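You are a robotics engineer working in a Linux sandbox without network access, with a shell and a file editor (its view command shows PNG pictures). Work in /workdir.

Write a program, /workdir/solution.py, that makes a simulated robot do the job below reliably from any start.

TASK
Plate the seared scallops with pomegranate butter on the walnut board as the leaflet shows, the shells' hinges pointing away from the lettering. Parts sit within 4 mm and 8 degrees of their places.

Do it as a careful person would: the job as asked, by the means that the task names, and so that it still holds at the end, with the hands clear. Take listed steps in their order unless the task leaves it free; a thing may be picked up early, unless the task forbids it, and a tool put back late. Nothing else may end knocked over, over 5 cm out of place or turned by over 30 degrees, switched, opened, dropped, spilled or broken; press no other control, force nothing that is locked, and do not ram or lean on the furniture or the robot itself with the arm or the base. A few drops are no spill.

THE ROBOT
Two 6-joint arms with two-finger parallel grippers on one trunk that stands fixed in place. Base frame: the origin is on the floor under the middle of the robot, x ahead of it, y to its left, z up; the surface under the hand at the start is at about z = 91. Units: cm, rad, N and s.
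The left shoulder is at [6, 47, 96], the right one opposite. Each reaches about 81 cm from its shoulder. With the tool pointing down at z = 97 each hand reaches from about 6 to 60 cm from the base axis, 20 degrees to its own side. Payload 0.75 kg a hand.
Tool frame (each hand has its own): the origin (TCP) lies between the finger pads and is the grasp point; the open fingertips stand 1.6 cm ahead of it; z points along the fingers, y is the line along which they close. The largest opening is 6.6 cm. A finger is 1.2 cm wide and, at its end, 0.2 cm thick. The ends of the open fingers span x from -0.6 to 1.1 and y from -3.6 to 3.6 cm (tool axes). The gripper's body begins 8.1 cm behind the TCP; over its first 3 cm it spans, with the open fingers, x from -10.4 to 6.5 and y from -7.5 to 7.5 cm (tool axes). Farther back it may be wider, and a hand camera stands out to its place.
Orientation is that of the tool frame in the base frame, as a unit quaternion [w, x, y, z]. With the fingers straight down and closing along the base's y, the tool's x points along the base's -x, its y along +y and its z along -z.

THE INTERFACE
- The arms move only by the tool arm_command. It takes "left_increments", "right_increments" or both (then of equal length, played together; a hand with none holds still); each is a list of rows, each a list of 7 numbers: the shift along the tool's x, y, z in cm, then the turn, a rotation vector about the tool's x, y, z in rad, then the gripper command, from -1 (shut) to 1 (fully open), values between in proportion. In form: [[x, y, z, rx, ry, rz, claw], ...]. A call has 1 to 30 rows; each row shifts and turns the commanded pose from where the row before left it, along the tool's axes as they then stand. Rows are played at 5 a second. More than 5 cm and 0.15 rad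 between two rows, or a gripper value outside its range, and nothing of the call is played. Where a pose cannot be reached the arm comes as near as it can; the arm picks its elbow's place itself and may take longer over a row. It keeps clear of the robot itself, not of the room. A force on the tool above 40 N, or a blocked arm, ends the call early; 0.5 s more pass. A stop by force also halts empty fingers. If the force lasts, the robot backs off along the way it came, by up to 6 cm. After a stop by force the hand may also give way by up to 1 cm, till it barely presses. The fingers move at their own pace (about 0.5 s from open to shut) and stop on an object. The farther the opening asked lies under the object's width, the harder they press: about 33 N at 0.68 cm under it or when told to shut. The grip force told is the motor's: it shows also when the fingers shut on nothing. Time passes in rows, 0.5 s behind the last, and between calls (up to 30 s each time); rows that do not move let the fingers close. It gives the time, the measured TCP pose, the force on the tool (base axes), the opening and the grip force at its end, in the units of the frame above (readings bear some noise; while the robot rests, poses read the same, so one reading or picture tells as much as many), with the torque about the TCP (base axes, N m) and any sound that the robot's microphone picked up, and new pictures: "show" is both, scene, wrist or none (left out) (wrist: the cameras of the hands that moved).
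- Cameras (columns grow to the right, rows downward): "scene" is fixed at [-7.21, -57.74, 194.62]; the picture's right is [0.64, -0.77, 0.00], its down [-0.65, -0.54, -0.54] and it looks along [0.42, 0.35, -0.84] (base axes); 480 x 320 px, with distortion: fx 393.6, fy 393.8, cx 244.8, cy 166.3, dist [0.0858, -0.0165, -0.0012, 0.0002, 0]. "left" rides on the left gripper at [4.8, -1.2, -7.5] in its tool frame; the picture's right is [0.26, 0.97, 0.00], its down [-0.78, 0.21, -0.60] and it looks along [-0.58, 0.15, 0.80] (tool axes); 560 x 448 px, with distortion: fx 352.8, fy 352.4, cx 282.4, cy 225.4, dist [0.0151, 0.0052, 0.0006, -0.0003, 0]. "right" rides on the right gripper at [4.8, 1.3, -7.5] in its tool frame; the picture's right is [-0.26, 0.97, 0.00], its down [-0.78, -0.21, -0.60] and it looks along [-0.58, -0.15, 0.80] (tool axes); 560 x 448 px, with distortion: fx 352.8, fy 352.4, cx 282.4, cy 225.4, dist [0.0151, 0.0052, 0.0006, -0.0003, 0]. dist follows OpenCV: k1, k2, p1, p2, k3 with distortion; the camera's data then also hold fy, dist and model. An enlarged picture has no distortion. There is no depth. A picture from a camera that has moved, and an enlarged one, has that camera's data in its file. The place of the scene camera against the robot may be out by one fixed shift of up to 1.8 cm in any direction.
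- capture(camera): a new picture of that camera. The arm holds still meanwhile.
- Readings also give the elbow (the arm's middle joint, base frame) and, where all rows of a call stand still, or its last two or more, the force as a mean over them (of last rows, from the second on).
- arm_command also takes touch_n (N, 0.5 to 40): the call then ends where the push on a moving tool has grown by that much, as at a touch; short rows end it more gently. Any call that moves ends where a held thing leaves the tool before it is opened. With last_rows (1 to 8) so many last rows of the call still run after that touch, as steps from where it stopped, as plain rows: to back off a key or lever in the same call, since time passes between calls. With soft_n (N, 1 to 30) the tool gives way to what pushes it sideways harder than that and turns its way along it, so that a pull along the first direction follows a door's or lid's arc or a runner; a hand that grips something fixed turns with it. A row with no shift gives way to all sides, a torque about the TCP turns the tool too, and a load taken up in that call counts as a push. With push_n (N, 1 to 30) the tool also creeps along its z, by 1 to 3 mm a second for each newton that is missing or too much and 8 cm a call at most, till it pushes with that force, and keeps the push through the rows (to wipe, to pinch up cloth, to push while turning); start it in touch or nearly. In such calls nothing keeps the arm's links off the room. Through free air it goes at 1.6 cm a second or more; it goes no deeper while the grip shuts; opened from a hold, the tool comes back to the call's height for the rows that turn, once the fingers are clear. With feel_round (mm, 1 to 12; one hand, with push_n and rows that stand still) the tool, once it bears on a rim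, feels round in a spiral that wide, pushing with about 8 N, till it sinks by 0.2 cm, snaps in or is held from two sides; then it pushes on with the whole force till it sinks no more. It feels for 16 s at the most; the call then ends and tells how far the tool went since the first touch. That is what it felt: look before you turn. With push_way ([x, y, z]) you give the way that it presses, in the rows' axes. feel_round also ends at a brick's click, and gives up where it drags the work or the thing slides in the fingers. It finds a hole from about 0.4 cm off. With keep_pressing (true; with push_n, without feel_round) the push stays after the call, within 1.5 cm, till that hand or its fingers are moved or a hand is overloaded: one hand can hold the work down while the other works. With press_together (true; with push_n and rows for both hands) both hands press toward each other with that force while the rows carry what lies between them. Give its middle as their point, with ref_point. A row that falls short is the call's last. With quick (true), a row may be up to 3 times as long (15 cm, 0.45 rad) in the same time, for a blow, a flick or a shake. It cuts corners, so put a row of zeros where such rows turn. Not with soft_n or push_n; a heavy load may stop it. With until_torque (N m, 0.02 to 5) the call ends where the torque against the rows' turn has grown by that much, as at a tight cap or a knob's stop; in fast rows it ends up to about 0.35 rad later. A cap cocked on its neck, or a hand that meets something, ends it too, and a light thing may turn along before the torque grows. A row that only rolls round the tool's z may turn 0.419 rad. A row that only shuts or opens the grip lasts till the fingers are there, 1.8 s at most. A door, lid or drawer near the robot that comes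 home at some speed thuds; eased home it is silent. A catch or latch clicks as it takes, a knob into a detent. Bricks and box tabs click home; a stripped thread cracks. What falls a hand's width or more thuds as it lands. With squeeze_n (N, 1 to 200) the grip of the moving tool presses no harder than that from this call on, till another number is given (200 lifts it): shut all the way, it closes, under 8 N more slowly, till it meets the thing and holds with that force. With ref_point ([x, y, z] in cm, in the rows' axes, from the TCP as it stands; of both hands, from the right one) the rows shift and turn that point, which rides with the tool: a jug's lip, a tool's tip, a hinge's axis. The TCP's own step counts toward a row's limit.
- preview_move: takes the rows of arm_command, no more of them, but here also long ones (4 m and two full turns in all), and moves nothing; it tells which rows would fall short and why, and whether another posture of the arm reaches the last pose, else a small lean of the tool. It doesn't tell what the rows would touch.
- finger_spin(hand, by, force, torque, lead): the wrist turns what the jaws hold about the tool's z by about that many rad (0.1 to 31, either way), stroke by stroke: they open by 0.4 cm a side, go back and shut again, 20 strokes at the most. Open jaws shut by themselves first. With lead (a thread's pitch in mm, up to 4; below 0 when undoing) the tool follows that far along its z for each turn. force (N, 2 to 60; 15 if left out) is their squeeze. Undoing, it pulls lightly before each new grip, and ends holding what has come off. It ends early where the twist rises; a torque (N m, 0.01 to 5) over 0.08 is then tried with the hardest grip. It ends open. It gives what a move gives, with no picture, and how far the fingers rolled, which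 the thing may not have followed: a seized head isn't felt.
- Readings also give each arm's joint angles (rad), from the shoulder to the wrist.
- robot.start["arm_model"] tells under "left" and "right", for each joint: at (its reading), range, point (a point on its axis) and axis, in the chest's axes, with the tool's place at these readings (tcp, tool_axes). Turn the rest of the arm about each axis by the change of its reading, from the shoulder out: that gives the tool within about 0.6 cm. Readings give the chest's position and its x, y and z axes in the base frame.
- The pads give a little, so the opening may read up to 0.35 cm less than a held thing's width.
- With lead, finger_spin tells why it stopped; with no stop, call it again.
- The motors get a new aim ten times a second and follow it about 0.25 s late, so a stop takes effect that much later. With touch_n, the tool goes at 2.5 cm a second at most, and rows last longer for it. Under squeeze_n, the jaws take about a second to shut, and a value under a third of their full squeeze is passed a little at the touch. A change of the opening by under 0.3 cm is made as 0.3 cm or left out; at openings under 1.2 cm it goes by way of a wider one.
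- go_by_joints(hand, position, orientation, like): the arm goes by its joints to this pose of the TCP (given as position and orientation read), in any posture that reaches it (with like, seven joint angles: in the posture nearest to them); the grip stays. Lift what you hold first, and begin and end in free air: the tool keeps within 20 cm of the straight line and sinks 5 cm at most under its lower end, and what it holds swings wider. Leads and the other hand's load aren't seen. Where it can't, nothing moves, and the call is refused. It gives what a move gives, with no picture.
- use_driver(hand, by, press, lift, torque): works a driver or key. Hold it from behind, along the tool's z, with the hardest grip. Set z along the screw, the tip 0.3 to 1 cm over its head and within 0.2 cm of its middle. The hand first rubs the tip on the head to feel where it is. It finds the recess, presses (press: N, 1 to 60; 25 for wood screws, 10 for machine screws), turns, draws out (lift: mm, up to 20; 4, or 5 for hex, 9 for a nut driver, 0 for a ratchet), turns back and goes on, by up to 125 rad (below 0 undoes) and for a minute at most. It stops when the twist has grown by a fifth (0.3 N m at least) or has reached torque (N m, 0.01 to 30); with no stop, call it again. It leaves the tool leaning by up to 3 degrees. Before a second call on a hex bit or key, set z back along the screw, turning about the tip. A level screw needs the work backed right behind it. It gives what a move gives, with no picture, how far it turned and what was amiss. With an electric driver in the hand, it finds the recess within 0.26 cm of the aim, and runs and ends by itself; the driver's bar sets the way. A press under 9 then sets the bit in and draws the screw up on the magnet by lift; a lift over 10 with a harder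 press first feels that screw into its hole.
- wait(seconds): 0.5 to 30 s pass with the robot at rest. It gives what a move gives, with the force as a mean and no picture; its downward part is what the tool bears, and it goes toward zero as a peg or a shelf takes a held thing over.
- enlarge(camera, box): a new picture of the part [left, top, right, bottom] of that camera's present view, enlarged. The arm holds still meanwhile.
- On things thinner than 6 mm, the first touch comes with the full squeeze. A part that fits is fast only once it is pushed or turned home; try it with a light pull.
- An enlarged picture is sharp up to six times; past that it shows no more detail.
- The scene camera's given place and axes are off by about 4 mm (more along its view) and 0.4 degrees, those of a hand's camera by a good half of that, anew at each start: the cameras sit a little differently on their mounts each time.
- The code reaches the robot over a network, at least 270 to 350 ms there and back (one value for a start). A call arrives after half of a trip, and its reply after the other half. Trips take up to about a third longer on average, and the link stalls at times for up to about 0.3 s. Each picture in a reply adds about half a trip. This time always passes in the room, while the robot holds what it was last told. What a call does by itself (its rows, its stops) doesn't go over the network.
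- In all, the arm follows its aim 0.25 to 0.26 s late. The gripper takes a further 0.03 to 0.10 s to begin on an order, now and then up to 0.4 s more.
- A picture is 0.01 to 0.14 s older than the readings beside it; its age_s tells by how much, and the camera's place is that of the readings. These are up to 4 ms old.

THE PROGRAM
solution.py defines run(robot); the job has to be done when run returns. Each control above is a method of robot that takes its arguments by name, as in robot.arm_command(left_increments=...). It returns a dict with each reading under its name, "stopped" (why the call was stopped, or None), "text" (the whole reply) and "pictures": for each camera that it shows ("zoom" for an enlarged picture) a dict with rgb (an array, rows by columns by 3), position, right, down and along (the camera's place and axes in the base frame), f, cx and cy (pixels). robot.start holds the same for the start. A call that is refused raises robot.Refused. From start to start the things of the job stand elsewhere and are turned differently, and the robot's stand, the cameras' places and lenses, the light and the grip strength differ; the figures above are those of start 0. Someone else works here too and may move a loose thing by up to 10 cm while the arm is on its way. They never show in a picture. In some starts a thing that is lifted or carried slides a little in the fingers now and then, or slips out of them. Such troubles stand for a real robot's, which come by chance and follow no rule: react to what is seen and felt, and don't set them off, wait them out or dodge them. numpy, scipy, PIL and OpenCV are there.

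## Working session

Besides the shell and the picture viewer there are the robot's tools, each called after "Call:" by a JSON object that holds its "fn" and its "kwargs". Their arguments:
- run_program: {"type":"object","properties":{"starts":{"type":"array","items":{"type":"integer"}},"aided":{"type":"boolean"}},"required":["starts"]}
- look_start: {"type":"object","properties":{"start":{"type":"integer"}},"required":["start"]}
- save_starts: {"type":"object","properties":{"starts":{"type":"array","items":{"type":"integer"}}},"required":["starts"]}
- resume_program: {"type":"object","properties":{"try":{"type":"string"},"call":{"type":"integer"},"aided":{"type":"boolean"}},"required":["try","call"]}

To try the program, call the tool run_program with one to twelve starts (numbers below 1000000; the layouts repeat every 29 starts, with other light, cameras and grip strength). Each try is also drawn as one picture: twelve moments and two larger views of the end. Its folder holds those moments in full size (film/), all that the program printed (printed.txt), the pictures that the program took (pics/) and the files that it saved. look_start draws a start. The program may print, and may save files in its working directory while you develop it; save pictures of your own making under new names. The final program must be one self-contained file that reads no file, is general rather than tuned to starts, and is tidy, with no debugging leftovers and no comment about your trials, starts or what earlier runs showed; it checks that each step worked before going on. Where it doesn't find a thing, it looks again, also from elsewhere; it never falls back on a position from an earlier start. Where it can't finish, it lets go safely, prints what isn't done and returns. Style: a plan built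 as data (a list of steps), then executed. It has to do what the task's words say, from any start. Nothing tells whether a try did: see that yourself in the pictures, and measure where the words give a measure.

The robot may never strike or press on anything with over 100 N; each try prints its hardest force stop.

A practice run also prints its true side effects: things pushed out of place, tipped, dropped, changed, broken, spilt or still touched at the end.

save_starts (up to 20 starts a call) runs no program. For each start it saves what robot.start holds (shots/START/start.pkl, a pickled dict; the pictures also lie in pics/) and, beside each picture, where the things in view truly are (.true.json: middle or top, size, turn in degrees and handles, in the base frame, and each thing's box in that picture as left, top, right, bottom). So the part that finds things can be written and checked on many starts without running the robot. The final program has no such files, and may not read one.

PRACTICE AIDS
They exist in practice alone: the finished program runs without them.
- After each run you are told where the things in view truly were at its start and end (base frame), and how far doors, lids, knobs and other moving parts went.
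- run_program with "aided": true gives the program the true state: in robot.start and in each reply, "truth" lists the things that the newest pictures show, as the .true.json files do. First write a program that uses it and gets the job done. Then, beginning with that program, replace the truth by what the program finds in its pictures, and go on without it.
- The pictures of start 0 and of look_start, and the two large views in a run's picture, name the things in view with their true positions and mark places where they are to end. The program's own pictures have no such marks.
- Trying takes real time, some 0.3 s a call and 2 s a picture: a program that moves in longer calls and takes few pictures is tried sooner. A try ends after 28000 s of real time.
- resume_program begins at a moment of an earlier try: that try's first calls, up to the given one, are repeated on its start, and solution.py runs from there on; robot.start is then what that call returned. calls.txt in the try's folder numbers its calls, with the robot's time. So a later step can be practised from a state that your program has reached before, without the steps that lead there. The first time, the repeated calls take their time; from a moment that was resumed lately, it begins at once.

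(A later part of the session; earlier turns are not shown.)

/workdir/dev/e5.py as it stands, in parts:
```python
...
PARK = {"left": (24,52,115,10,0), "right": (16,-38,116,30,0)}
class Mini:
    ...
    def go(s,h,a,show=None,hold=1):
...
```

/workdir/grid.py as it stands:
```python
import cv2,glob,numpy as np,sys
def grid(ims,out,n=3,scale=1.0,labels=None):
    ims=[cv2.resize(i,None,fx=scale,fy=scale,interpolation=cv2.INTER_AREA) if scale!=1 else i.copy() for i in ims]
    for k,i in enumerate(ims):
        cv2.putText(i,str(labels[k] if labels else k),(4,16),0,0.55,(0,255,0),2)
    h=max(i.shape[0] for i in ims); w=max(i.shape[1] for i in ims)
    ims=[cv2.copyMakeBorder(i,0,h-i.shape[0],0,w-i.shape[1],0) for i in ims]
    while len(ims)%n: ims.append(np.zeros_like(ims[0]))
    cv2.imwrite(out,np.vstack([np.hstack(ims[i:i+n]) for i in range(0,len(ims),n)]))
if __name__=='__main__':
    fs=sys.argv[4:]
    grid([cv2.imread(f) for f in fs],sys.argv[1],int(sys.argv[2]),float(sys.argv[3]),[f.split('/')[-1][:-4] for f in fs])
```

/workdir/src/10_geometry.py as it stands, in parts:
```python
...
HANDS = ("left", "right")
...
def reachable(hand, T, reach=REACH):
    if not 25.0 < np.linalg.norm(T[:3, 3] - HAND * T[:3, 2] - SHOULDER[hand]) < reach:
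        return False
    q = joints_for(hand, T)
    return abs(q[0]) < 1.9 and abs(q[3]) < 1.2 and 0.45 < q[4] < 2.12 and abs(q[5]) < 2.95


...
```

Call:
{"fn": "run_program", "kwargs": {"starts": [1,12,18,21,23,27], "aided": true}}

```text
start 1: the program ran to its end; ended at 168 s after 48 calls; force stops 0; side effects: none; picture: runs/009_start1/film.png
truly, at the start (base frame, cm): walnut serving board middle [42.4, 11.0, 92.0], turned -91.0 degrees; shell dish middle [44.5, 38.6, 92.2], turned -157.0 degrees; seared king scallop middle [30.5, 26.2, 92.7], turned -90.0 degrees; pomegranate butter pat middle [29.4, -18.4, 91.6], turned 137.0 degrees; shell dish middle [31.9, 40.3, 92.2], turned -128.0 degrees; seared king scallop middle [30.5, 19.0, 92.7], turned -20.0 degrees; pomegranate butter pat middle [26.9, -12.6, 92.1], turned 30.0 degrees; shell dish middle [29.5, 52.0, 92.2], turned 92.0 degrees; seared king scallop middle [30.5, 11.8, 92.7], turned 50.0 degrees; pomegranate butter pat middle [25.3, 4.8, 91.6], turned -57.0 degrees; pomegranate jelly cup middle [48.1, -17.3, 92.8], turned -93.0 degrees; lemon half middle [40.8, -13.6, 92.5], turned -180.0 degrees; steel resting tray middle [30.5, 19.0, 91.4], turned -90.0 degrees; butter slate middle [30.5, -4.3, 91.3], turned -90.0 degrees; measuring jug middle [62.5, -21.0, 98.2], turned 20.0 degrees; leaflet middle [40.4, -45.0, 104.3], turned -90.0 degrees
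truly, at the end (base frame, cm): walnut serving board middle [42.4, 11.0, 92.0], turned -91.0 degrees; shell dish middle [44.5, 38.6, 92.2], turned -157.0 degrees; seared king scallop middle [30.5, 26.2, 92.7], turned -90.0 degrees; pomegranate butter pat middle [29.4, -18.4, 91.6], turned 137.0 degrees; shell dish middle [31.9, 40.3, 92.2], turned -128.0 degrees; seared king scallop middle [30.5, 19.0, 92.7], turned -20.0 degrees; pomegranate butter pat middle [26.9, -12.6, 92.1], turned 30.0 degrees; shell dish middle [29.5, 52.0, 92.2], turned 92.0 degrees; seared king scallop middle [30.5, 11.8, 92.7], turned 50.0 degrees; pomegranate butter pat middle [25.3, 4.8, 91.6], turned -57.0 degrees; pomegranate jelly cup middle [48.1, -17.3, 92.8], turned -93.0 degrees; lemon half middle [40.8, -13.6, 92.5], turned -180.0 degrees; steel resting tray middle [30.5, 19.0, 91.4], turned -90.0 degrees; leaflet middle [40.4, -45.0, 104.3], turned -90.0 degrees; butter slate middle [30.5, -4.3, 91.3], turned -90.0 degrees; steel roll-top box middle [70.6, 8.5, 100.2], turned 90.0 degrees
truly, parts that move: salt mill head turns from 0 (shut) to 360 (open) degrees: 0 at the start, 0 to 0 on the way, 0 at the end; pepper mill head turns from 0 (shut) to 360 (open) degrees: -0 at the start, -0 to -0 on the way, -0 at the end
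real s 56 calls 48

start 12: the program ran to its end; ended at 153 s after 47 calls; force stops 0; side effects: none; picture: runs/009_start12/film.png
truly, at the start (base frame, cm): walnut serving board middle [54.2, 11.5, 92.0], turned -94.0 degrees; shell dish middle [55.2, 39.0, 92.2], turned -89.0 degrees; seared king scallop middle [39.8, 26.6, 92.7], turned -92.0 degrees; pomegranate butter pat middle [42.3, -6.2, 92.3], turned 54.0 degrees; shell dish middle [40.6, 37.2, 92.2], turned -105.0 degrees; seared king scallop middle [39.5, 19.4, 92.7], turned -22.0 degrees; pomegranate butter pat middle [35.9, 4.9, 91.6], turned 131.0 degrees; shell dish middle [51.5, 54.5, 92.2], turned -73.0 degrees; seared king scallop middle [39.2, 12.2, 92.7], turned 48.0 degrees; pomegranate butter pat middle [50.2, -18.7, 91.6], turned 65.0 degrees; pomegranate jelly cup middle [38.2, -18.4, 92.8], turned 20.0 degrees; lemon half middle [56.5, -13.0, 92.5], turned -12.0 degrees; steel resting tray middle [39.5, 19.4, 91.4], turned -92.0 degrees; butter slate middle [39.8, -4.6, 91.3], turned -88.0 degrees; leaflet middle [49.7, -45.4, 104.3], turned -93.0 degrees
truly, at the end (base frame, cm): walnut serving board middle [54.2, 11.5, 92.0], turned -94.0 degrees; shell dish middle [55.2, 39.0, 92.2], turned -89.0 degrees; seared king scallop middle [39.8, 26.6, 92.7], turned -92.0 degrees; pomegranate butter pat middle [42.3, -6.2, 92.3], turned 54.0 degrees; shell dish middle [40.6, 37.2, 92.2], turned -105.0 degrees; seared king scallop middle [39.5, 19.4, 92.7], turned -22.0 degrees; pomegranate butter pat middle [35.9, 4.9, 91.6], turned 131.0 degrees; shell dish middle [51.5, 54.5, 92.2], turned -73.0 degrees; seared king scallop middle [39.2, 12.2, 92.7],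 turned 48.0 degrees; pomegranate butter pat middle [50.2, -18.7, 91.6], turned 65.0 degrees; pomegranate jelly cup middle [38.2, -18.4, 92.8], turned 20.0 degrees; lemon half middle [56.5, -13.0, 92.5], turned -12.0 degrees; steel resting tray middle [39.5, 19.4, 91.4], turned -92.0 degrees; butter slate middle [39.8, -4.6, 91.3], turned -88.0 degrees; leaflet middle [49.7, -45.4, 104.3], turned -93.0 degrees
truly, parts that move: salt mill head turns from 0 (shut) to 360 (open) degrees: 0 at the start, 0 to 0 on the way, 0 at the end; pepper mill head turns from 0 (shut) to 360 (open) degrees: -0 at the start, -0 to -0 on the way, -0 at the end
real s 53 calls 47

start 18: the program ran to its end; ended at 176 s after 49 calls; force stops 0; side effects: none; picture: runs/009_start18/film.png
truly, at the start (base frame, cm): walnut serving board middle [44.0, 4.5, 92.0], turned 89.0 degrees; shell dish middle [44.0, 30.3, 92.2], turned -82.0 degrees; seared king scallop middle [31.4, 20.2, 92.7], turned -91.0 degrees; pomegranate butter pat middle [26.9, -9.5, 92.3], turned -134.0 degrees; shell dish middle [32.8, 35.4, 92.2], turned 76.0 degrees; seared king scallop middle [31.3, 13.0, 92.7], turned -21.0 degrees; pomegranate butter pat middle [31.9, -22.4, 91.6], turned -166.0 degrees; shell dish middle [44.6, 46.4, 92.2], turned -120.0 degrees; seared king scallop middle [31.2, 5.8, 92.7], turned 49.0 degrees; pomegranate butter pat middle [24.3, 10.2, 91.6], turned 151.0 degrees; pomegranate jelly cup middle [47.2, -21.2, 92.8], turned 81.0 degrees; lemon half middle [39.3, -22.2, 92.5], turned -83.0 degrees; steel resting tray middle [31.3, 13.0, 91.4], turned -91.0 degrees; butter slate middle [28.6, -9.4, 91.3], turned -91.0 degrees; leaflet middle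 [39.9, -49.0, 104.3], turned -91.0 degrees; measuring jug middle [62.5, -26.0, 98.2], turned 20.0 degrees
truly, at the end (base frame, cm): walnut serving board middle [44.0, 4.5, 92.0], turned 89.0 degrees; shell dish middle [44.0, 30.3, 92.2], turned -82.0 degrees; seared king scallop middle [31.4, 20.2, 92.7], turned -91.0 degrees; pomegranate butter pat middle [26.9, -9.5, 92.3], turned -134.0 degrees; shell dish middle [32.8, 35.4, 92.2], turned 76.0 degrees; seared king scallop middle [31.3, 13.0, 92.7], turned -21.0 degrees; pomegranate butter pat middle [31.9, -22.4, 91.6], turned -166.0 degrees; shell dish middle [44.6, 46.4, 92.2], turned -120.0 degrees; seared king scallop middle [31.2, 5.8, 92.7], turned 49.0 degrees; pomegranate butter pat middle [24.3, 10.2, 91.6], turned 151.0 degrees; pomegranate jelly cup middle [47.2, -21.2, 92.8], turned 81.0 degrees; lemon half middle [39.3, -22.2, 92.5], turned -83.0 degrees; steel resting tray middle [31.3, 13.0, 91.4], turned -91.0 degrees; leaflet middle [39.9, -49.0, 104.3], turned -91.0 degrees; butter slate middle [28.6, -9.4, 91.3], turned -91.0 degrees; steel roll-top box middle [70.6, 3.5, 100.2], turned 90.0 degrees
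truly, parts that move: salt mill head turns from 0 (shut) to 360 (open) degrees: 0 at the start, 0 to 0 on the way, 0 at the end; pepper mill head turns from 0 (shut) to 360 (open) degrees: -0 at the start, -0 to -0 on the way, -0 at the end; steel roll-top box lid turns from 0 (shut) to 78 (open) degrees: -0 at the start, -0 to -0 on the way, -0 at the end
real s 59 calls 49

start 21: the program ran to its end; ended at 150 s after 47 calls; force stops 0; side effects: none; picture: runs/009_start21/film.png
truly, at the start (base frame, cm): walnut serving board middle [44.2, 1.8, 92.0], turned -94.0 degrees; shell dish middle [43.1, 30.0, 92.2], turned -77.0 degrees; seared king scallop middle [30.5, 16.2, 92.7], turned -90.0 degrees; pomegranate butter pat middle [29.9, -4.9, 92.0], turned -103.0 degrees; shell dish middle [30.8, 43.6, 92.2], turned 172.0 degrees; seared king scallop middle [30.5, 9.0, 92.7], turned -20.0 degrees; pomegranate butter pat middle [27.6, -31.5, 91.6], turned -90.0 degrees; shell dish middle [46.0, 45.9, 92.2], turned 42.0 degrees; seared king scallop middle [30.5, 1.8, 92.7], turned 50.0 degrees; pomegranate butter pat middle [25.0, -0.2, 91.6], turned -95.0 degrees; pomegranate jelly cup middle [44.2, -24.3, 92.8], turned 74.0 degrees; lemon half middle [33.7, -27.9, 92.5], turned 149.0 degrees; steel resting tray middle [30.5, 9.0, 91.4], turned -90.0 degrees; butter slate middle [30.5, -14.3, 91.3], turned -90.0 degrees; leaflet middle [40.1, -54.1, 104.3], turned -90.0 degrees; measuring jug middle [62.5, -31.0, 98.2], turned 20.0 degrees
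truly, at the end (base frame, cm): walnut serving board middle [44.2, 1.8, 92.0], turned -94.0 degrees; shell dish middle [43.1, 30.0, 92.2], turned -77.0 degrees; seared king scallop middle [30.5, 16.2, 92.7], turned -90.0 degrees; pomegranate butter pat middle [29.9, -4.9, 92.0], turned -103.0 degrees; shell dish middle [30.8, 43.6, 92.2], turned 172.0 degrees; seared king scallop middle [30.5, 9.0, 92.7], turned -20.0 degrees; pomegranate butter pat middle [27.6, -31.5, 91.6], turned -90.0 degrees; shell dish middle [46.0, 45.9, 92.2], turned 42.0 degrees; seared king scallop middle [30.5, 1.8, 92.7], turned 50.0 degrees; pomegranate butter pat middle [25.0, -0.2, 91.6], turned -95.0 degrees; pomegranate jelly cup middle [44.2, -24.3, 92.8], turned 74.0 degrees; lemon half middle [33.7, -27.9, 92.5], turned 149.0 degrees; steel resting tray middle [30.5, 9.0, 91.4], turned -90.0 degrees; leaflet middle [40.1, -54.1, 104.3], turned -90.0 degrees; butter slate middle [30.5, -14.3, 91.3], turned -90.0 degrees
truly, parts that move: salt mill head turns from 0 (shut) to 360 (open) degrees: 0 at the start, 0 to 0 on the way, 0 at the end; pepper mill head turns from 0 (shut) to 360 (open) degrees: -0 at the start, -0 to -0 on the way, -0 at the end
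real s 53 calls 47

start 23: the program ran to its end; ended at 163 s after 49 calls; force stops 0; side effects: none; picture: runs/009_start23/film.png
truly, at the start (base frame, cm): walnut serving board middle [50.1, 21.2, 92.0], turned -91.0 degrees; shell dish middle [49.1, 50.1, 92.2], turned -75.0 degrees; seared king scallop middle [35.5, 36.2, 92.7], turned -90.0 degrees; pomegranate butter pat middle [35.9, 16.1, 91.6], turned 5.0 degrees; shell dish middle [37.4, 47.2, 92.2], turned -110.0 degrees; seared king scallop middle [35.5, 29.0, 92.7], turned -20.0 degrees; pomegranate butter pat middle [38.9, 7.2, 92.0], turned 85.0 degrees; shell dish middle [41.9, 61.9, 92.2], turned -102.0 degrees; seared king scallop middle [35.5, 21.8, 92.7], turned 50.0 degrees; pomegranate butter pat middle [31.5, 0.8, 92.1], turned -46.0 degrees; pomegranate jelly cup middle [52.3, -4.9, 92.8], turned 157.0 degrees; lemon half middle [44.2, -4.2, 92.5], turned 58.0 degrees; leaflet middle [41.0, -35.1, 104.3], turned -89.0 degrees; steel resting tray middle [35.5, 29.0, 91.4], turned -90.0 degrees; butter slate middle [35.0, 5.7, 91.3], turned -90.0 degrees; utensil crock middle [70.0, -45.0, 99.0], turned -90.0 degrees
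truly, at the end (base frame, cm): walnut serving board middle [50.1, 21.2, 92.0], turned -91.0 degrees; shell dish middle [49.1, 50.1, 92.2], turned -75.0 degrees; seared king scallop middle [35.5, 36.2, 92.7], turned -90.0 degrees; pomegranate butter pat middle [35.9, 16.1, 91.6], turned 5.0 degrees; shell dish middle [37.4, 47.2, 92.2], turned -110.0 degrees; seared king scallop middle [35.5, 29.0, 92.7], turned -20.0 degrees; pomegranate butter pat middle [38.9, 7.2, 92.0], turned 85.0 degrees; shell dish middle [41.9, 61.9, 92.2], turned -102.0 degrees; seared king scallop middle [35.5, 21.8, 92.7], turned 50.0 degrees; pomegranate butter pat middle [31.5, 0.8, 92.1], turned -46.0 degrees; pomegranate jelly cup middle [52.3, -4.9, 92.8], turned 157.0 degrees; lemon half middle [44.2, -4.2, 92.5], turned 58.0 degrees; steel resting tray middle [35.5, 29.0, 91.4], turned -90.0 degrees; butter slate middle [35.0, 5.7, 91.3], turned -90.0 degrees; leaflet middle [41.0, -35.1, 104.3], turned -89.0 degrees; steel roll-top box middle [75.6, 18.5, 100.2], turned 90.0 degrees
truly, parts that move: salt mill head turns from 0 (shut) to 360 (open) degrees: 0 at the start, 0 to 0 on the way, 0 at the end; pepper mill head turns from 0 (shut) to 360 (open) degrees: -0 at the start, -0 to -0 on the way, -0 at the end
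real s 55 calls 49

start 27: the program ran to its end; ended at 160 s after 48 calls; force stops 0; side effects: none; picture: runs/009_start27/film.png
truly, at the start (base frame, cm): walnut serving board middle [43.4, 14.8, 92.0], turned -88.0 degrees; shell dish middle [42.0, 40.0, 92.2], turned -85.0 degrees; seared king scallop middle [30.5, 31.2, 92.7], turned -90.0 degrees; pomegranate butter pat middle [29.5, -7.4, 92.3], turned -7.0 degrees; shell dish middle [29.7, 41.6, 92.2], turned -99.0 degrees; seared king scallop middle [30.5, 24.0, 92.7], turned -20.0 degrees; pomegranate butter pat middle [23.8, 22.5, 91.6], turned 108.0 degrees; shell dish middle [45.7, 58.8, 92.2], turned -51.0 degrees; seared king scallop middle [30.5, 16.8, 92.7], turned 50.0 degrees; pomegranate butter pat middle [24.8, 7.4, 91.6], turned 52.0 degrees; pomegranate jelly cup middle [43.0, -10.3, 92.8], turned -176.0 degrees; lemon half middle [31.3, -13.0, 92.5], turned -101.0 degrees; butter slate middle [30.5, 0.7, 91.3], turned -90.0 degrees; steel resting tray middle [30.5, 24.0, 91.4], turned -90.0 degrees; measuring jug middle [62.5, -16.0, 98.2], turned 20.0 degrees; leaflet middle [37.3, -40.3, 104.3], turned -95.0 degrees
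truly, at the end (base frame, cm): walnut serving board middle [43.4, 14.8, 92.0], turned -88.0 degrees; shell dish middle [42.0, 40.0, 92.2], turned -85.0 degrees; seared king scallop middle [30.5, 31.2, 92.7], turned -90.0 degrees; pomegranate butter pat middle [29.5, -7.4, 92.3], turned -7.0 degrees; shell dish middle [29.7, 41.6, 92.2], turned -99.0 degrees; seared king scallop middle [30.5, 24.0, 92.7], turned -20.0 degrees; pomegranate butter pat middle [23.8, 22.5, 91.6], turned 108.0 degrees; shell dish middle [45.7, 58.8, 92.2], turned -51.0 degrees; seared king scallop middle [30.5, 16.8, 92.7], turned 50.0 degrees; pomegranate butter pat middle [24.8, 7.4, 91.6], turned 52.0 degrees; pomegranate jelly cup middle [43.0, -10.3, 92.8], turned -176.0 degrees; lemon half middle [31.3, -13.0, 92.5], turned -101.0 degrees; steel resting tray middle [30.5, 24.0, 91.4], turned -90.0 degrees; leaflet middle [37.3, -40.3, 104.3], turned -95.0 degrees; butter slate middle [30.5, 0.7, 91.3], turned -90.0 degrees; steel roll-top box middle [70.6, 13.5, 100.2], turned 90.0 degrees
truly, parts that move: salt mill head turns from 0 (shut) to 360 (open) degrees: 0 at the start, 0 to 0 on the way, 0 at the end; pepper mill head turns from 0 (shut) to 360 (open) degrees: -0 at the start, -0 to -0 on the way, -0 at the end; steel roll-top box lid turns from 0 (shut) to 78 (open) degrees: -0 at the start, -0 to -0 on the way, -0 at the end
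real s 55 calls 48
```

```bash
cd /workdir; cat > dev/data.py <<'EOF'
import pickle, numpy as np, cv2, sys
sys.path.insert(0,'/workdir')
np.set_printoptions(precision=2,suppress=True,linewidth=200)
def load(run):
    L=pickle.load(open(f'{run}/log.pkl','rb'))
    for n,k,r in L:
        for p in r.get('pictures',{}).values():
            if 'png' in p: p['rgb']=cv2.imdecode(np.frombuffer(p.pop('png'),np.uint8),1)
    return L
def alltruth(L):
    T=[]
    for n,k,r in L:
        for t in r.get('truth',[]):
            if 'size' in t and not any(o['centre']==t['centre'] for o in T): T.append(t)
    return T
def lib(*names):
    import glob,types
    src=''.join(open(f).read() for f in sorted(glob.glob('/workdir/src/*.py')) if not names or any(n in f for n in names))
    open('/tmp/_lib.py','w').write(src)
    m=types.ModuleType('lib'); sys.modules['lib']=m; exec(compile(src,'/tmp/_lib.py','exec'),m.__dict__); return m
from grid import grid
EOF
python3 - <<'EOF'
import sys; sys.path.insert(0,'dev')
from data import *
L=load('runs/007_start0')
ims=[r['pictures']['left']['rgb'] for n,k,r in L if 'left' in r.get('pictures',{}) and r['left_width']<6.5]
ims=[(np.clip((i/255.)**0.55,0,1)*255).astype(np.uint8)[...,::-1] for i in ims]
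grid(ims,'view/a.png',2,1.0)
EOF
cat > dev/e6.py <<'EOF'
def run(robot):
    m=Mini(robot)
    m.go('right',PARK['right'])
    m.go('left',(30,15,108,0,0))
    m.go('right',(26,-18,112,30,30))
    r=m.go('right',(27,-12,112,90,70),'wrist')
    m.go('left',(30,15,108,90,0)); r=robot.capture(camera='right')
    m.go('left',(30,15,108,-90,0)); r=robot.capture(camera='right')
    m.go('left',(30,8,106,0,0)); r=robot.capture(camera='right')
    m.go('left',(30,8,106,-90,0)); r=robot.capture(camera='right')
    m.claw['left']=-1; m.go('left',(30,8,106,-90,0),hold=5); r=robot.capture(camera='right')
    for h in HANDS:
        m.go('right',PARK['right'])
        m.go(h,(30,45,103,0,0) if h=='left' else (30,-12,103,0,0))
        for c in (1,0.5,0,-0.5,-1):
            m.claw[h]=c; m.go(h,(30,45,103,0,0) if h=='left' else (30,-12,103,0,0),'wrist',hold=5)
    r=robot.enlarge(camera='scene',box=[270,100,480,290])
EOF
(cat src/10_geometry.py; sed '/^def run/,$d' dev/e5.py; cat dev/e6.py dev/logger.py) | sed 's/0.45 < q\[4\]/0.1 < q[4]/; s/abs(q\[3\]) < 1.2/abs(q[3]) < 2.2/' > solution.py
```

```text
(no output)
```

Call:
{"fn": "run_program", "kwargs": {"starts": [9]}}

```text
start 9: the program ran to its end; ended at 85 s after 30 calls; force stops 0; side effects: none; picture: runs/010_start9/film.png
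truly, at the start (base frame, cm): walnut serving board middle [44.3, 10.1, 92.0], turned -91.0 degrees; shell dish middle [46.9, 37.6, 92.2], turned 148.0 degrees; seared king scallop middle [30.5, 26.2, 92.7], turned -90.0 degrees; pomegranate butter pat middle [35.1, 3.7, 91.6], turned 152.0 degrees; shell dish middle [32.2, 36.2, 92.2], turned -6.0 degrees; seared king scallop middle [30.5, 19.0, 92.7], turned -20.0 degrees; pomegranate butter pat middle [25.3, -10.9, 91.6], turned -15.0 degrees; shell dish middle [30.4, 49.4, 92.2], turned 61.0 degrees; seared king scallop middle [30.5, 11.8, 92.7], turned 50.0 degrees; pomegranate butter pat middle [28.7, -15.8, 91.6], turned -87.0 degrees; pomegranate jelly cup middle [41.1, -17.3, 92.8], turned 153.0 degrees; lemon half middle [34.0, -19.0, 92.5], turned -90.0 degrees; butter slate middle [30.5, -4.3, 91.3], turned -90.0 degrees; steel resting tray middle [30.5, 19.0, 91.4], turned -90.0 degrees; leaflet middle [37.0, -44.3, 104.3], turned -92.0 degrees; measuring jug middle [62.5, -21.0, 98.2], turned 20.0 degrees
truly, at the end (base frame, cm): walnut serving board middle [44.3, 10.1, 92.0], turned -91.0 degrees; shell dish middle [46.9, 37.6, 92.2], turned 148.0 degrees; seared king scallop middle [30.5, 26.2, 92.7], turned -90.0 degrees; pomegranate butter pat middle [35.1, 3.7, 91.6], turned 152.0 degrees; shell dish middle [32.2, 36.2, 92.2], turned -6.0 degrees; seared king scallop middle [30.5, 19.0, 92.7], turned -20.0 degrees; pomegranate butter pat middle [25.3, -10.9, 91.6], turned -15.0 degrees; shell dish middle [30.4, 49.4, 92.2], turned 61.0 degrees; seared king scallop middle [30.5, 11.8, 92.7], turned 50.0 degrees; pomegranate butter pat middle [28.7, -15.8, 91.6], turned -87.0 degrees; lemon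 half middle [34.0, -19.0, 92.5], turned -90.0 degrees; butter slate middle [30.5, -4.3, 91.3], turned -90.0 degrees; steel resting tray middle [30.5, 19.0, 91.4], turned -90.0 degrees; leaflet middle [37.0, -44.3, 104.3], turned -92.0 degrees; measuring jug middle [62.5, -21.0, 98.2], turned 20.0 degrees; steel roll-top box middle [70.6, 8.5, 100.2], turned 90.0 degrees
truly, parts that move: pepper mill head turns from 0 (shut) to 360 (open) degrees: -0 at the start, -0 to -0 on the way, -0 at the end
real s 24 calls 30
```

```bash
cd /workdir; d=$(ls -d runs/*_start9 | tail -1); python3 - $d <<'EOF'
import sys; sys.path.insert(0,'dev')
from data import *
L=load(sys.argv[1])
ims=[p['rgb'] for n,k,r in L[1:] for c,p in r.get('pictures',{}).items()]
ims=[(np.clip((i/255.)**0.6,0,1)*255).astype(np.uint8)[::-1,::-1,::-1] for i in ims]
grid(ims[:6],'view/b.png',3,1.0)
EOF
```

```text
(no output)
```

View /workdir/view/a.png

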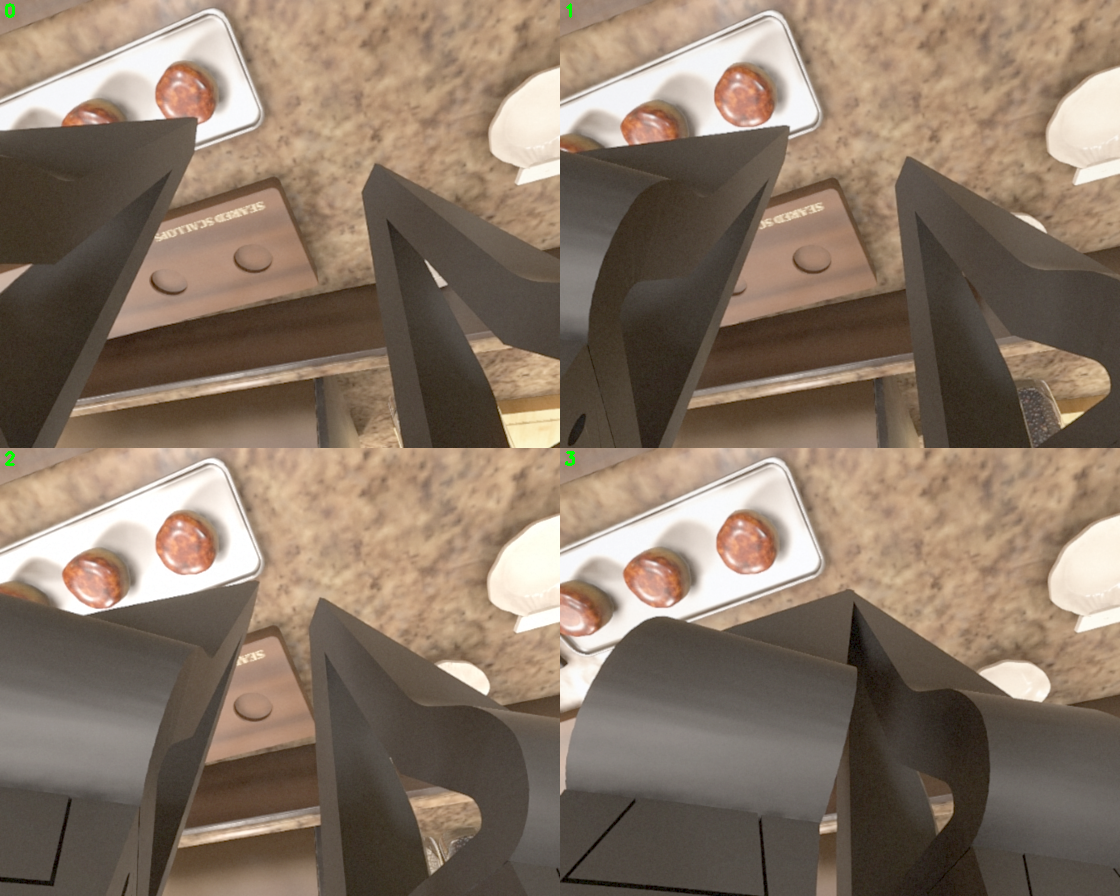

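View /workdir/view/b.png

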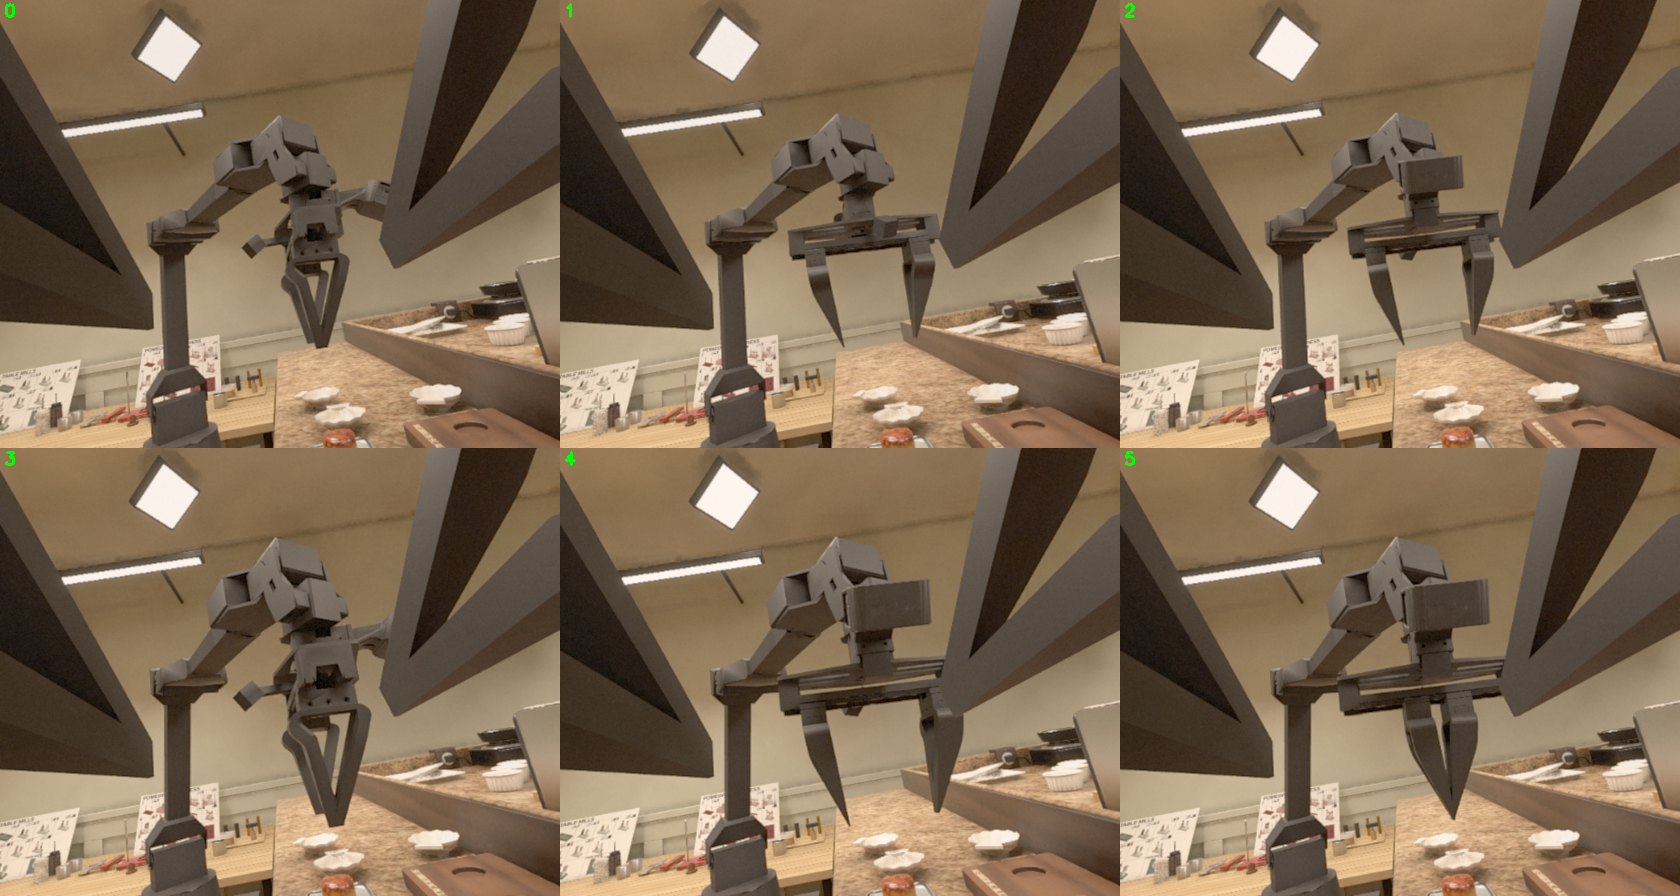

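```bash
cd /workdir && ls -la . src dev runs view | head -150 && cat src/10_geometry.py
```

```text
.:
total 112
drwxr-xr-x  9 agent agent 4096 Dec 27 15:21 .
drwxr-xr-x 22 root  root  4096 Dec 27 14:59 ..
-rw-r--r--  1 agent agent 2385 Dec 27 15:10 ba2.py
drwxr-xr-x  2 agent agent 4096 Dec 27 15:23 dev
-rw-r--r--  1 agent agent 3012 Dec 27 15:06 devlib.py
-rw-r--r--  1 agent agent 1146 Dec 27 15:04 e1.py
-rw-r--r--  1 agent agent  680 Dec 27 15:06 e2.py
-rw-r--r--  1 agent agent 3356 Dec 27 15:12 e3.py
-rw-r--r--  1 agent agent 2346 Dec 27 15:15 e4.py
-rw-r--r--  1 agent agent 2432 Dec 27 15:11 errm.py
-rw-r--r--  1 agent agent  755 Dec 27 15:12 fric.py
-rw-r--r--  1 agent agent 1410 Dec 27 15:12 fric2.py
-rw-r--r--  1 agent agent  734 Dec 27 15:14 fric3.py
-rw-r--r--  1 agent agent  882 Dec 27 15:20 fric4.py
-rw-r--r--  1 agent agent  756 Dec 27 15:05 grid.py
-rw-r--r--  1 agent agent  717 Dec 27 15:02 mont.py
drwxr-xr-x  2 agent agent 4096 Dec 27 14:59 pics
drwxr-xr-x 15 agent agent 4096 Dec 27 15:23 runs
-rw-r--r--  1 agent agent 5348 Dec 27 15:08 sfm.py
drwxr-xr-x 31 agent agent 4096 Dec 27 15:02 shots
-rw-r--r--  1 agent agent 9251 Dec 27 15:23 solution.py
drwxr-xr-x  2 agent agent 4096 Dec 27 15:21 src
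drwxr-xr-x  3 agent agent 4096 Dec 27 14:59 start0
-rw-r--r--  1 agent agent  918 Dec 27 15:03 truth.py
drwxr-xr-x  2 agent agent 4096 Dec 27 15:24 view

dev:
total 24
drwxr-xr-x 2 agent agent 4096 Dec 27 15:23 .
drwxr-xr-x 9 agent agent 4096 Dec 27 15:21 ..
-rw-r--r-- 1 agent agent  883 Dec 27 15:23 data.py
-rw-r--r-- 1 agent agent 2318 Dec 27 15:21 e5.py
-rw-r--r-- 1 agent agent  859 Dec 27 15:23 e6.py
-rw-r--r-- 1 agent agent 1380 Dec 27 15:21 logger.py

runs:
total 60
drwxr-xr-x 15 agent agent 4096 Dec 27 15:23 .
drwxr-xr-x  9 agent agent 4096 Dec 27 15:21 ..
drwxr-xr-x  3 agent agent 4096 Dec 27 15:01 002_start1
drwxr-xr-x  4 agent agent 4096 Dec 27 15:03 004_start4
drwxr-xr-x  4 agent agent 4096 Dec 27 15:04 005_start0
drwxr-xr-x  4 agent agent 4096 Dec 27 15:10 006_start0
drwxr-xr-x  4 agent agent 4096 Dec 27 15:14 007_start0
drwxr-xr-x  4 agent agent 4096 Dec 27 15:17 008_start0
drwxr-xr-x  4 agent agent 4096 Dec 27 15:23 009_start1
drwxr-xr-x  4 agent agent 4096 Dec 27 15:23 009_start12
drwxr-xr-x  4 agent agent 4096 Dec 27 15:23 009_start18
drwxr-xr-x  4 agent agent 4096 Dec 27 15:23 009_start21
drwxr-xr-x  4 agent agent 4096 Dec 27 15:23 009_start23
drwxr-xr-x  4 agent agent 4096 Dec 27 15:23 009_start27
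drwxr-xr-x  4 agent agent 4096 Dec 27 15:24 010_start9

src:
total 16
drwxr-xr-x 2 agent agent 4096 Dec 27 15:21 .
drwxr-xr-x 9 agent agent 4096 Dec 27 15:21 ..
-rw-r--r-- 1 agent agent 5615 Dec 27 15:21 10_geometry.py

view:
total 9736
drwxr-xr-x 2 agent agent    4096 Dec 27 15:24 .
drwxr-xr-x 9 agent agent    4096 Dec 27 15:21 ..
-rw-r--r-- 1 agent agent 1433217 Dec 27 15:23 a.png
-rw-r--r-- 1 agent agent 2082166 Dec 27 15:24 b.png
-rw-r--r-- 1 agent agent    2963 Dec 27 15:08 fm_left.png
-rw-r--r-- 1 agent agent    3026 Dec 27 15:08 fm_right.png
-rw-r--r-- 1 agent agent 3194935 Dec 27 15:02 sc0.png
-rw-r--r-- 1 agent agent 3232928 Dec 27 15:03 sc1.png
"""Plate three scallops in shells, with butter, jelly and lemon, on the walnut board.

The arms calibrate themselves on the pattern of the counter, survey it with the hand cameras, and
then work through PLAN. Each part is found anew before it is taken, measured in the fingers before
it is set down, and measured again where it lies. Lengths are in cm.
"""
import itertools
from dataclasses import dataclass, field

import cv2
import numpy as np
from scipy.optimize import least_squares
from scipy.spatial.transform import Rotation

TABLE = 91.0
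HANDS = ("left", "right")
UP = np.array([0.0, 0.0, 1.0])


class Trouble(Exception):
    """A step did not work out."""


# ---------------------------------------------------------------- poses

def rot_x(a):
    c, s = np.cos(a), np.sin(a)
    return np.array([[1.0, 0, 0], [0, c, -s], [0, s, c]])


def rot_y(a):
    c, s = np.cos(a), np.sin(a)
    return np.array([[c, 0, s], [0, 1.0, 0], [-s, 0, c]])


def rot_z(a):
    c, s = np.cos(a), np.sin(a)
    return np.array([[c, -s, 0], [s, c, 0], [0, 0, 1.0]])


def rot(vector):
    return cv2.Rodrigues(np.asarray(vector, float))[0]


def rotvec(matrix):
    return Rotation.from_matrix(matrix).as_rotvec()


def wrap(a):
    return (a + np.pi) % (2 * np.pi) - np.pi


def pose(position=(0, 0, 0), rotation=None):
    T = np.eye(4)
    T[:3, 3] = position
    if rotation is not None:
        T[:3, :3] = rotation
    return T


def inv(T):
    return pose(-T[:3, :3].T @ T[:3, 3], T[:3, :3].T)


def apply(T, points):
    return np.asarray(points, float) @ T[:3, :3].T + T[:3, 3]


def shifted(T, shift):
    return pose(T[:3, 3] + shift, T[:3, :3])


def flat(x, y, z, yaw=0.0):
    return pose((x, y, z), rot_z(yaw))


def yaw_of(T):
    return np.arctan2(T[1, 0] - T[0, 1], T[0, 0] + T[1, 1])


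def tilt_of(T):
    return np.arccos(np.clip(T[2, 2], -1, 1))


def apart(A, B):
    """Distance between two poses, seen from above."""
    return np.linalg.norm(A[:2, 3] - B[:2, 3])


def pointing(heading, tilt=0.0, lean=0.0):
    """Tool axes with the fingers down and the camera facing the heading (all in degrees).

    The tilt swings the fingers toward the heading, the lean swings them to the left of it.
    """
    heading, tilt, lean = np.radians([heading, tilt, lean])
    return rot_z(heading) @ rot_x(lean) @ rot_y(-tilt) @ np.diag([-1.0, 1.0, -1.0])


def ring(radius, z, count=48):
    a = np.arange(count) * 2 * np.pi / count
    return np.stack([radius * np.cos(a), radius * np.sin(a), np.full(count, float(z))], 1)


# ---------------------------------------------------------------- kinematics

SHOULDER = {"left": np.array([6.0, 47.0, 96.0]), "right": np.array([6.0, -47.0, 96.0])}
UPPER_ARM, FOREARM, HAND = np.hypot(30.0, 6.0), 30.0, 20.0
ELBOW_BEND = np.arctan2(6.0, 30.0)
REACH = 59.3


def joints_for(hand, T):
    """Joint angles of the ideal arm for a tool pose; beyond its reach the arm is taken as straight."""
    wrist = T[:3, 3] - HAND * T[:3, 2] - SHOULDER[hand]
    span = np.clip(np.linalg.norm(wrist), 5.0, UPPER_ARM + FOREARM - 1e-6)
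    rise = np.arccos((UPPER_ARM ** 2 + span ** 2 - FOREARM ** 2) / (2 * UPPER_ARM * span))
    bend = np.arccos((span ** 2 - UPPER_ARM ** 2 - FOREARM ** 2) / (2 * UPPER_ARM * FOREARM))
    waist = np.arctan2(wrist[1], wrist[0])
    shoulder = np.arctan2(np.hypot(wrist[0], wrist[1]), wrist[2]) - rise - ELBOW_BEND
    elbow = bend + ELBOW_BEND
    M = (rot_z(waist) @ rot_y(shoulder + elbow)).T @ T[:3, :3]
    return np.array([waist, shoulder, elbow, np.arctan2(M[1, 2], M[0, 2]),
                     np.arccos(np.clip(M[2, 2], -1, 1)), np.arctan2(M[2, 1], -M[2, 0])])


def links(hand, q):
    """Elbow, wrist and tool pose of the ideal arm."""
    waist = rot_z(q[0])
    forearm = waist @ rot_y(q[1] + q[2])
    elbow = SHOULDER[hand] + UPPER_ARM * (waist @ rot_y(q[1] + ELBOW_BEND))[:, 2]
    wrist = elbow + FOREARM * forearm[:, 2]
    R = forearm @ rot_z(q[3]) @ rot_y(q[4]) @ rot_z(q[5])
    return elbow, wrist, pose(wrist + HAND * R[:, 2], R)


def reachable(hand, T, reach=REACH):
    if not 25.0 < np.linalg.norm(T[:3, 3] - HAND * T[:3, 2] - SHOULDER[hand]) < reach:
        return False
    q = joints_for(hand, T)
    return abs(q[0]) < 1.9 and abs(q[3]) < 1.2 and 0.45 < q[4] < 2.12 and abs(q[5]) < 2.95


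class Calibration:
    """How an arm truly stands when its motors read certain angles."""

    # joint zeros, sag under the arm's weight, place and tilt of the foot, place and turn of the camera
    SPREAD = np.r_[np.radians([2, 2, 2, 3, 3, 3]), np.radians([0.3] * 4), 0.3, 0.3, 0.5,
                   np.radians([0.5, 0.5]), [0.2] * 3, np.radians([0.25] * 3)]

    def __init__(self, hand, mount, values=None):
        self.hand, self.mount = hand, mount
        self.values = v = np.zeros(len(self.SPREAD)) if values is None else values
        self.foot = pose(SHOULDER[hand] + v[10:13], rot([v[13], v[14], 0])) @ pose(-SHOULDER[hand])
        self.camera = pose(mount[:3, 3] + v[15:18], rot(v[18:21]) @ mount[:3, :3])

    def error(self, q):
        forearm = np.sin(q[1] + q[2])
        hand = forearm * np.cos(q[4]) + np.cos(q[1] + q[2]) * np.sin(q[4]) * np.cos(q[3])
        load = [np.sin(q[1] + ELBOW_BEND) + 0.6 * forearm + 0.15 * hand, forearm + 0.25 * hand,
                -forearm * np.sin(q[3]) * np.sin(q[4]), hand]
        return self.values[:6] + np.r_[0, self.values[6:10] * load, 0]

    def tool(self, q):
        return self.foot @ links(self.hand, q + self.error(q))[2]

    def joints(self, T):
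        q = joints_for(self.hand, inv(self.foot) @ T)
        return q - self.error(q - self.error(q))
```

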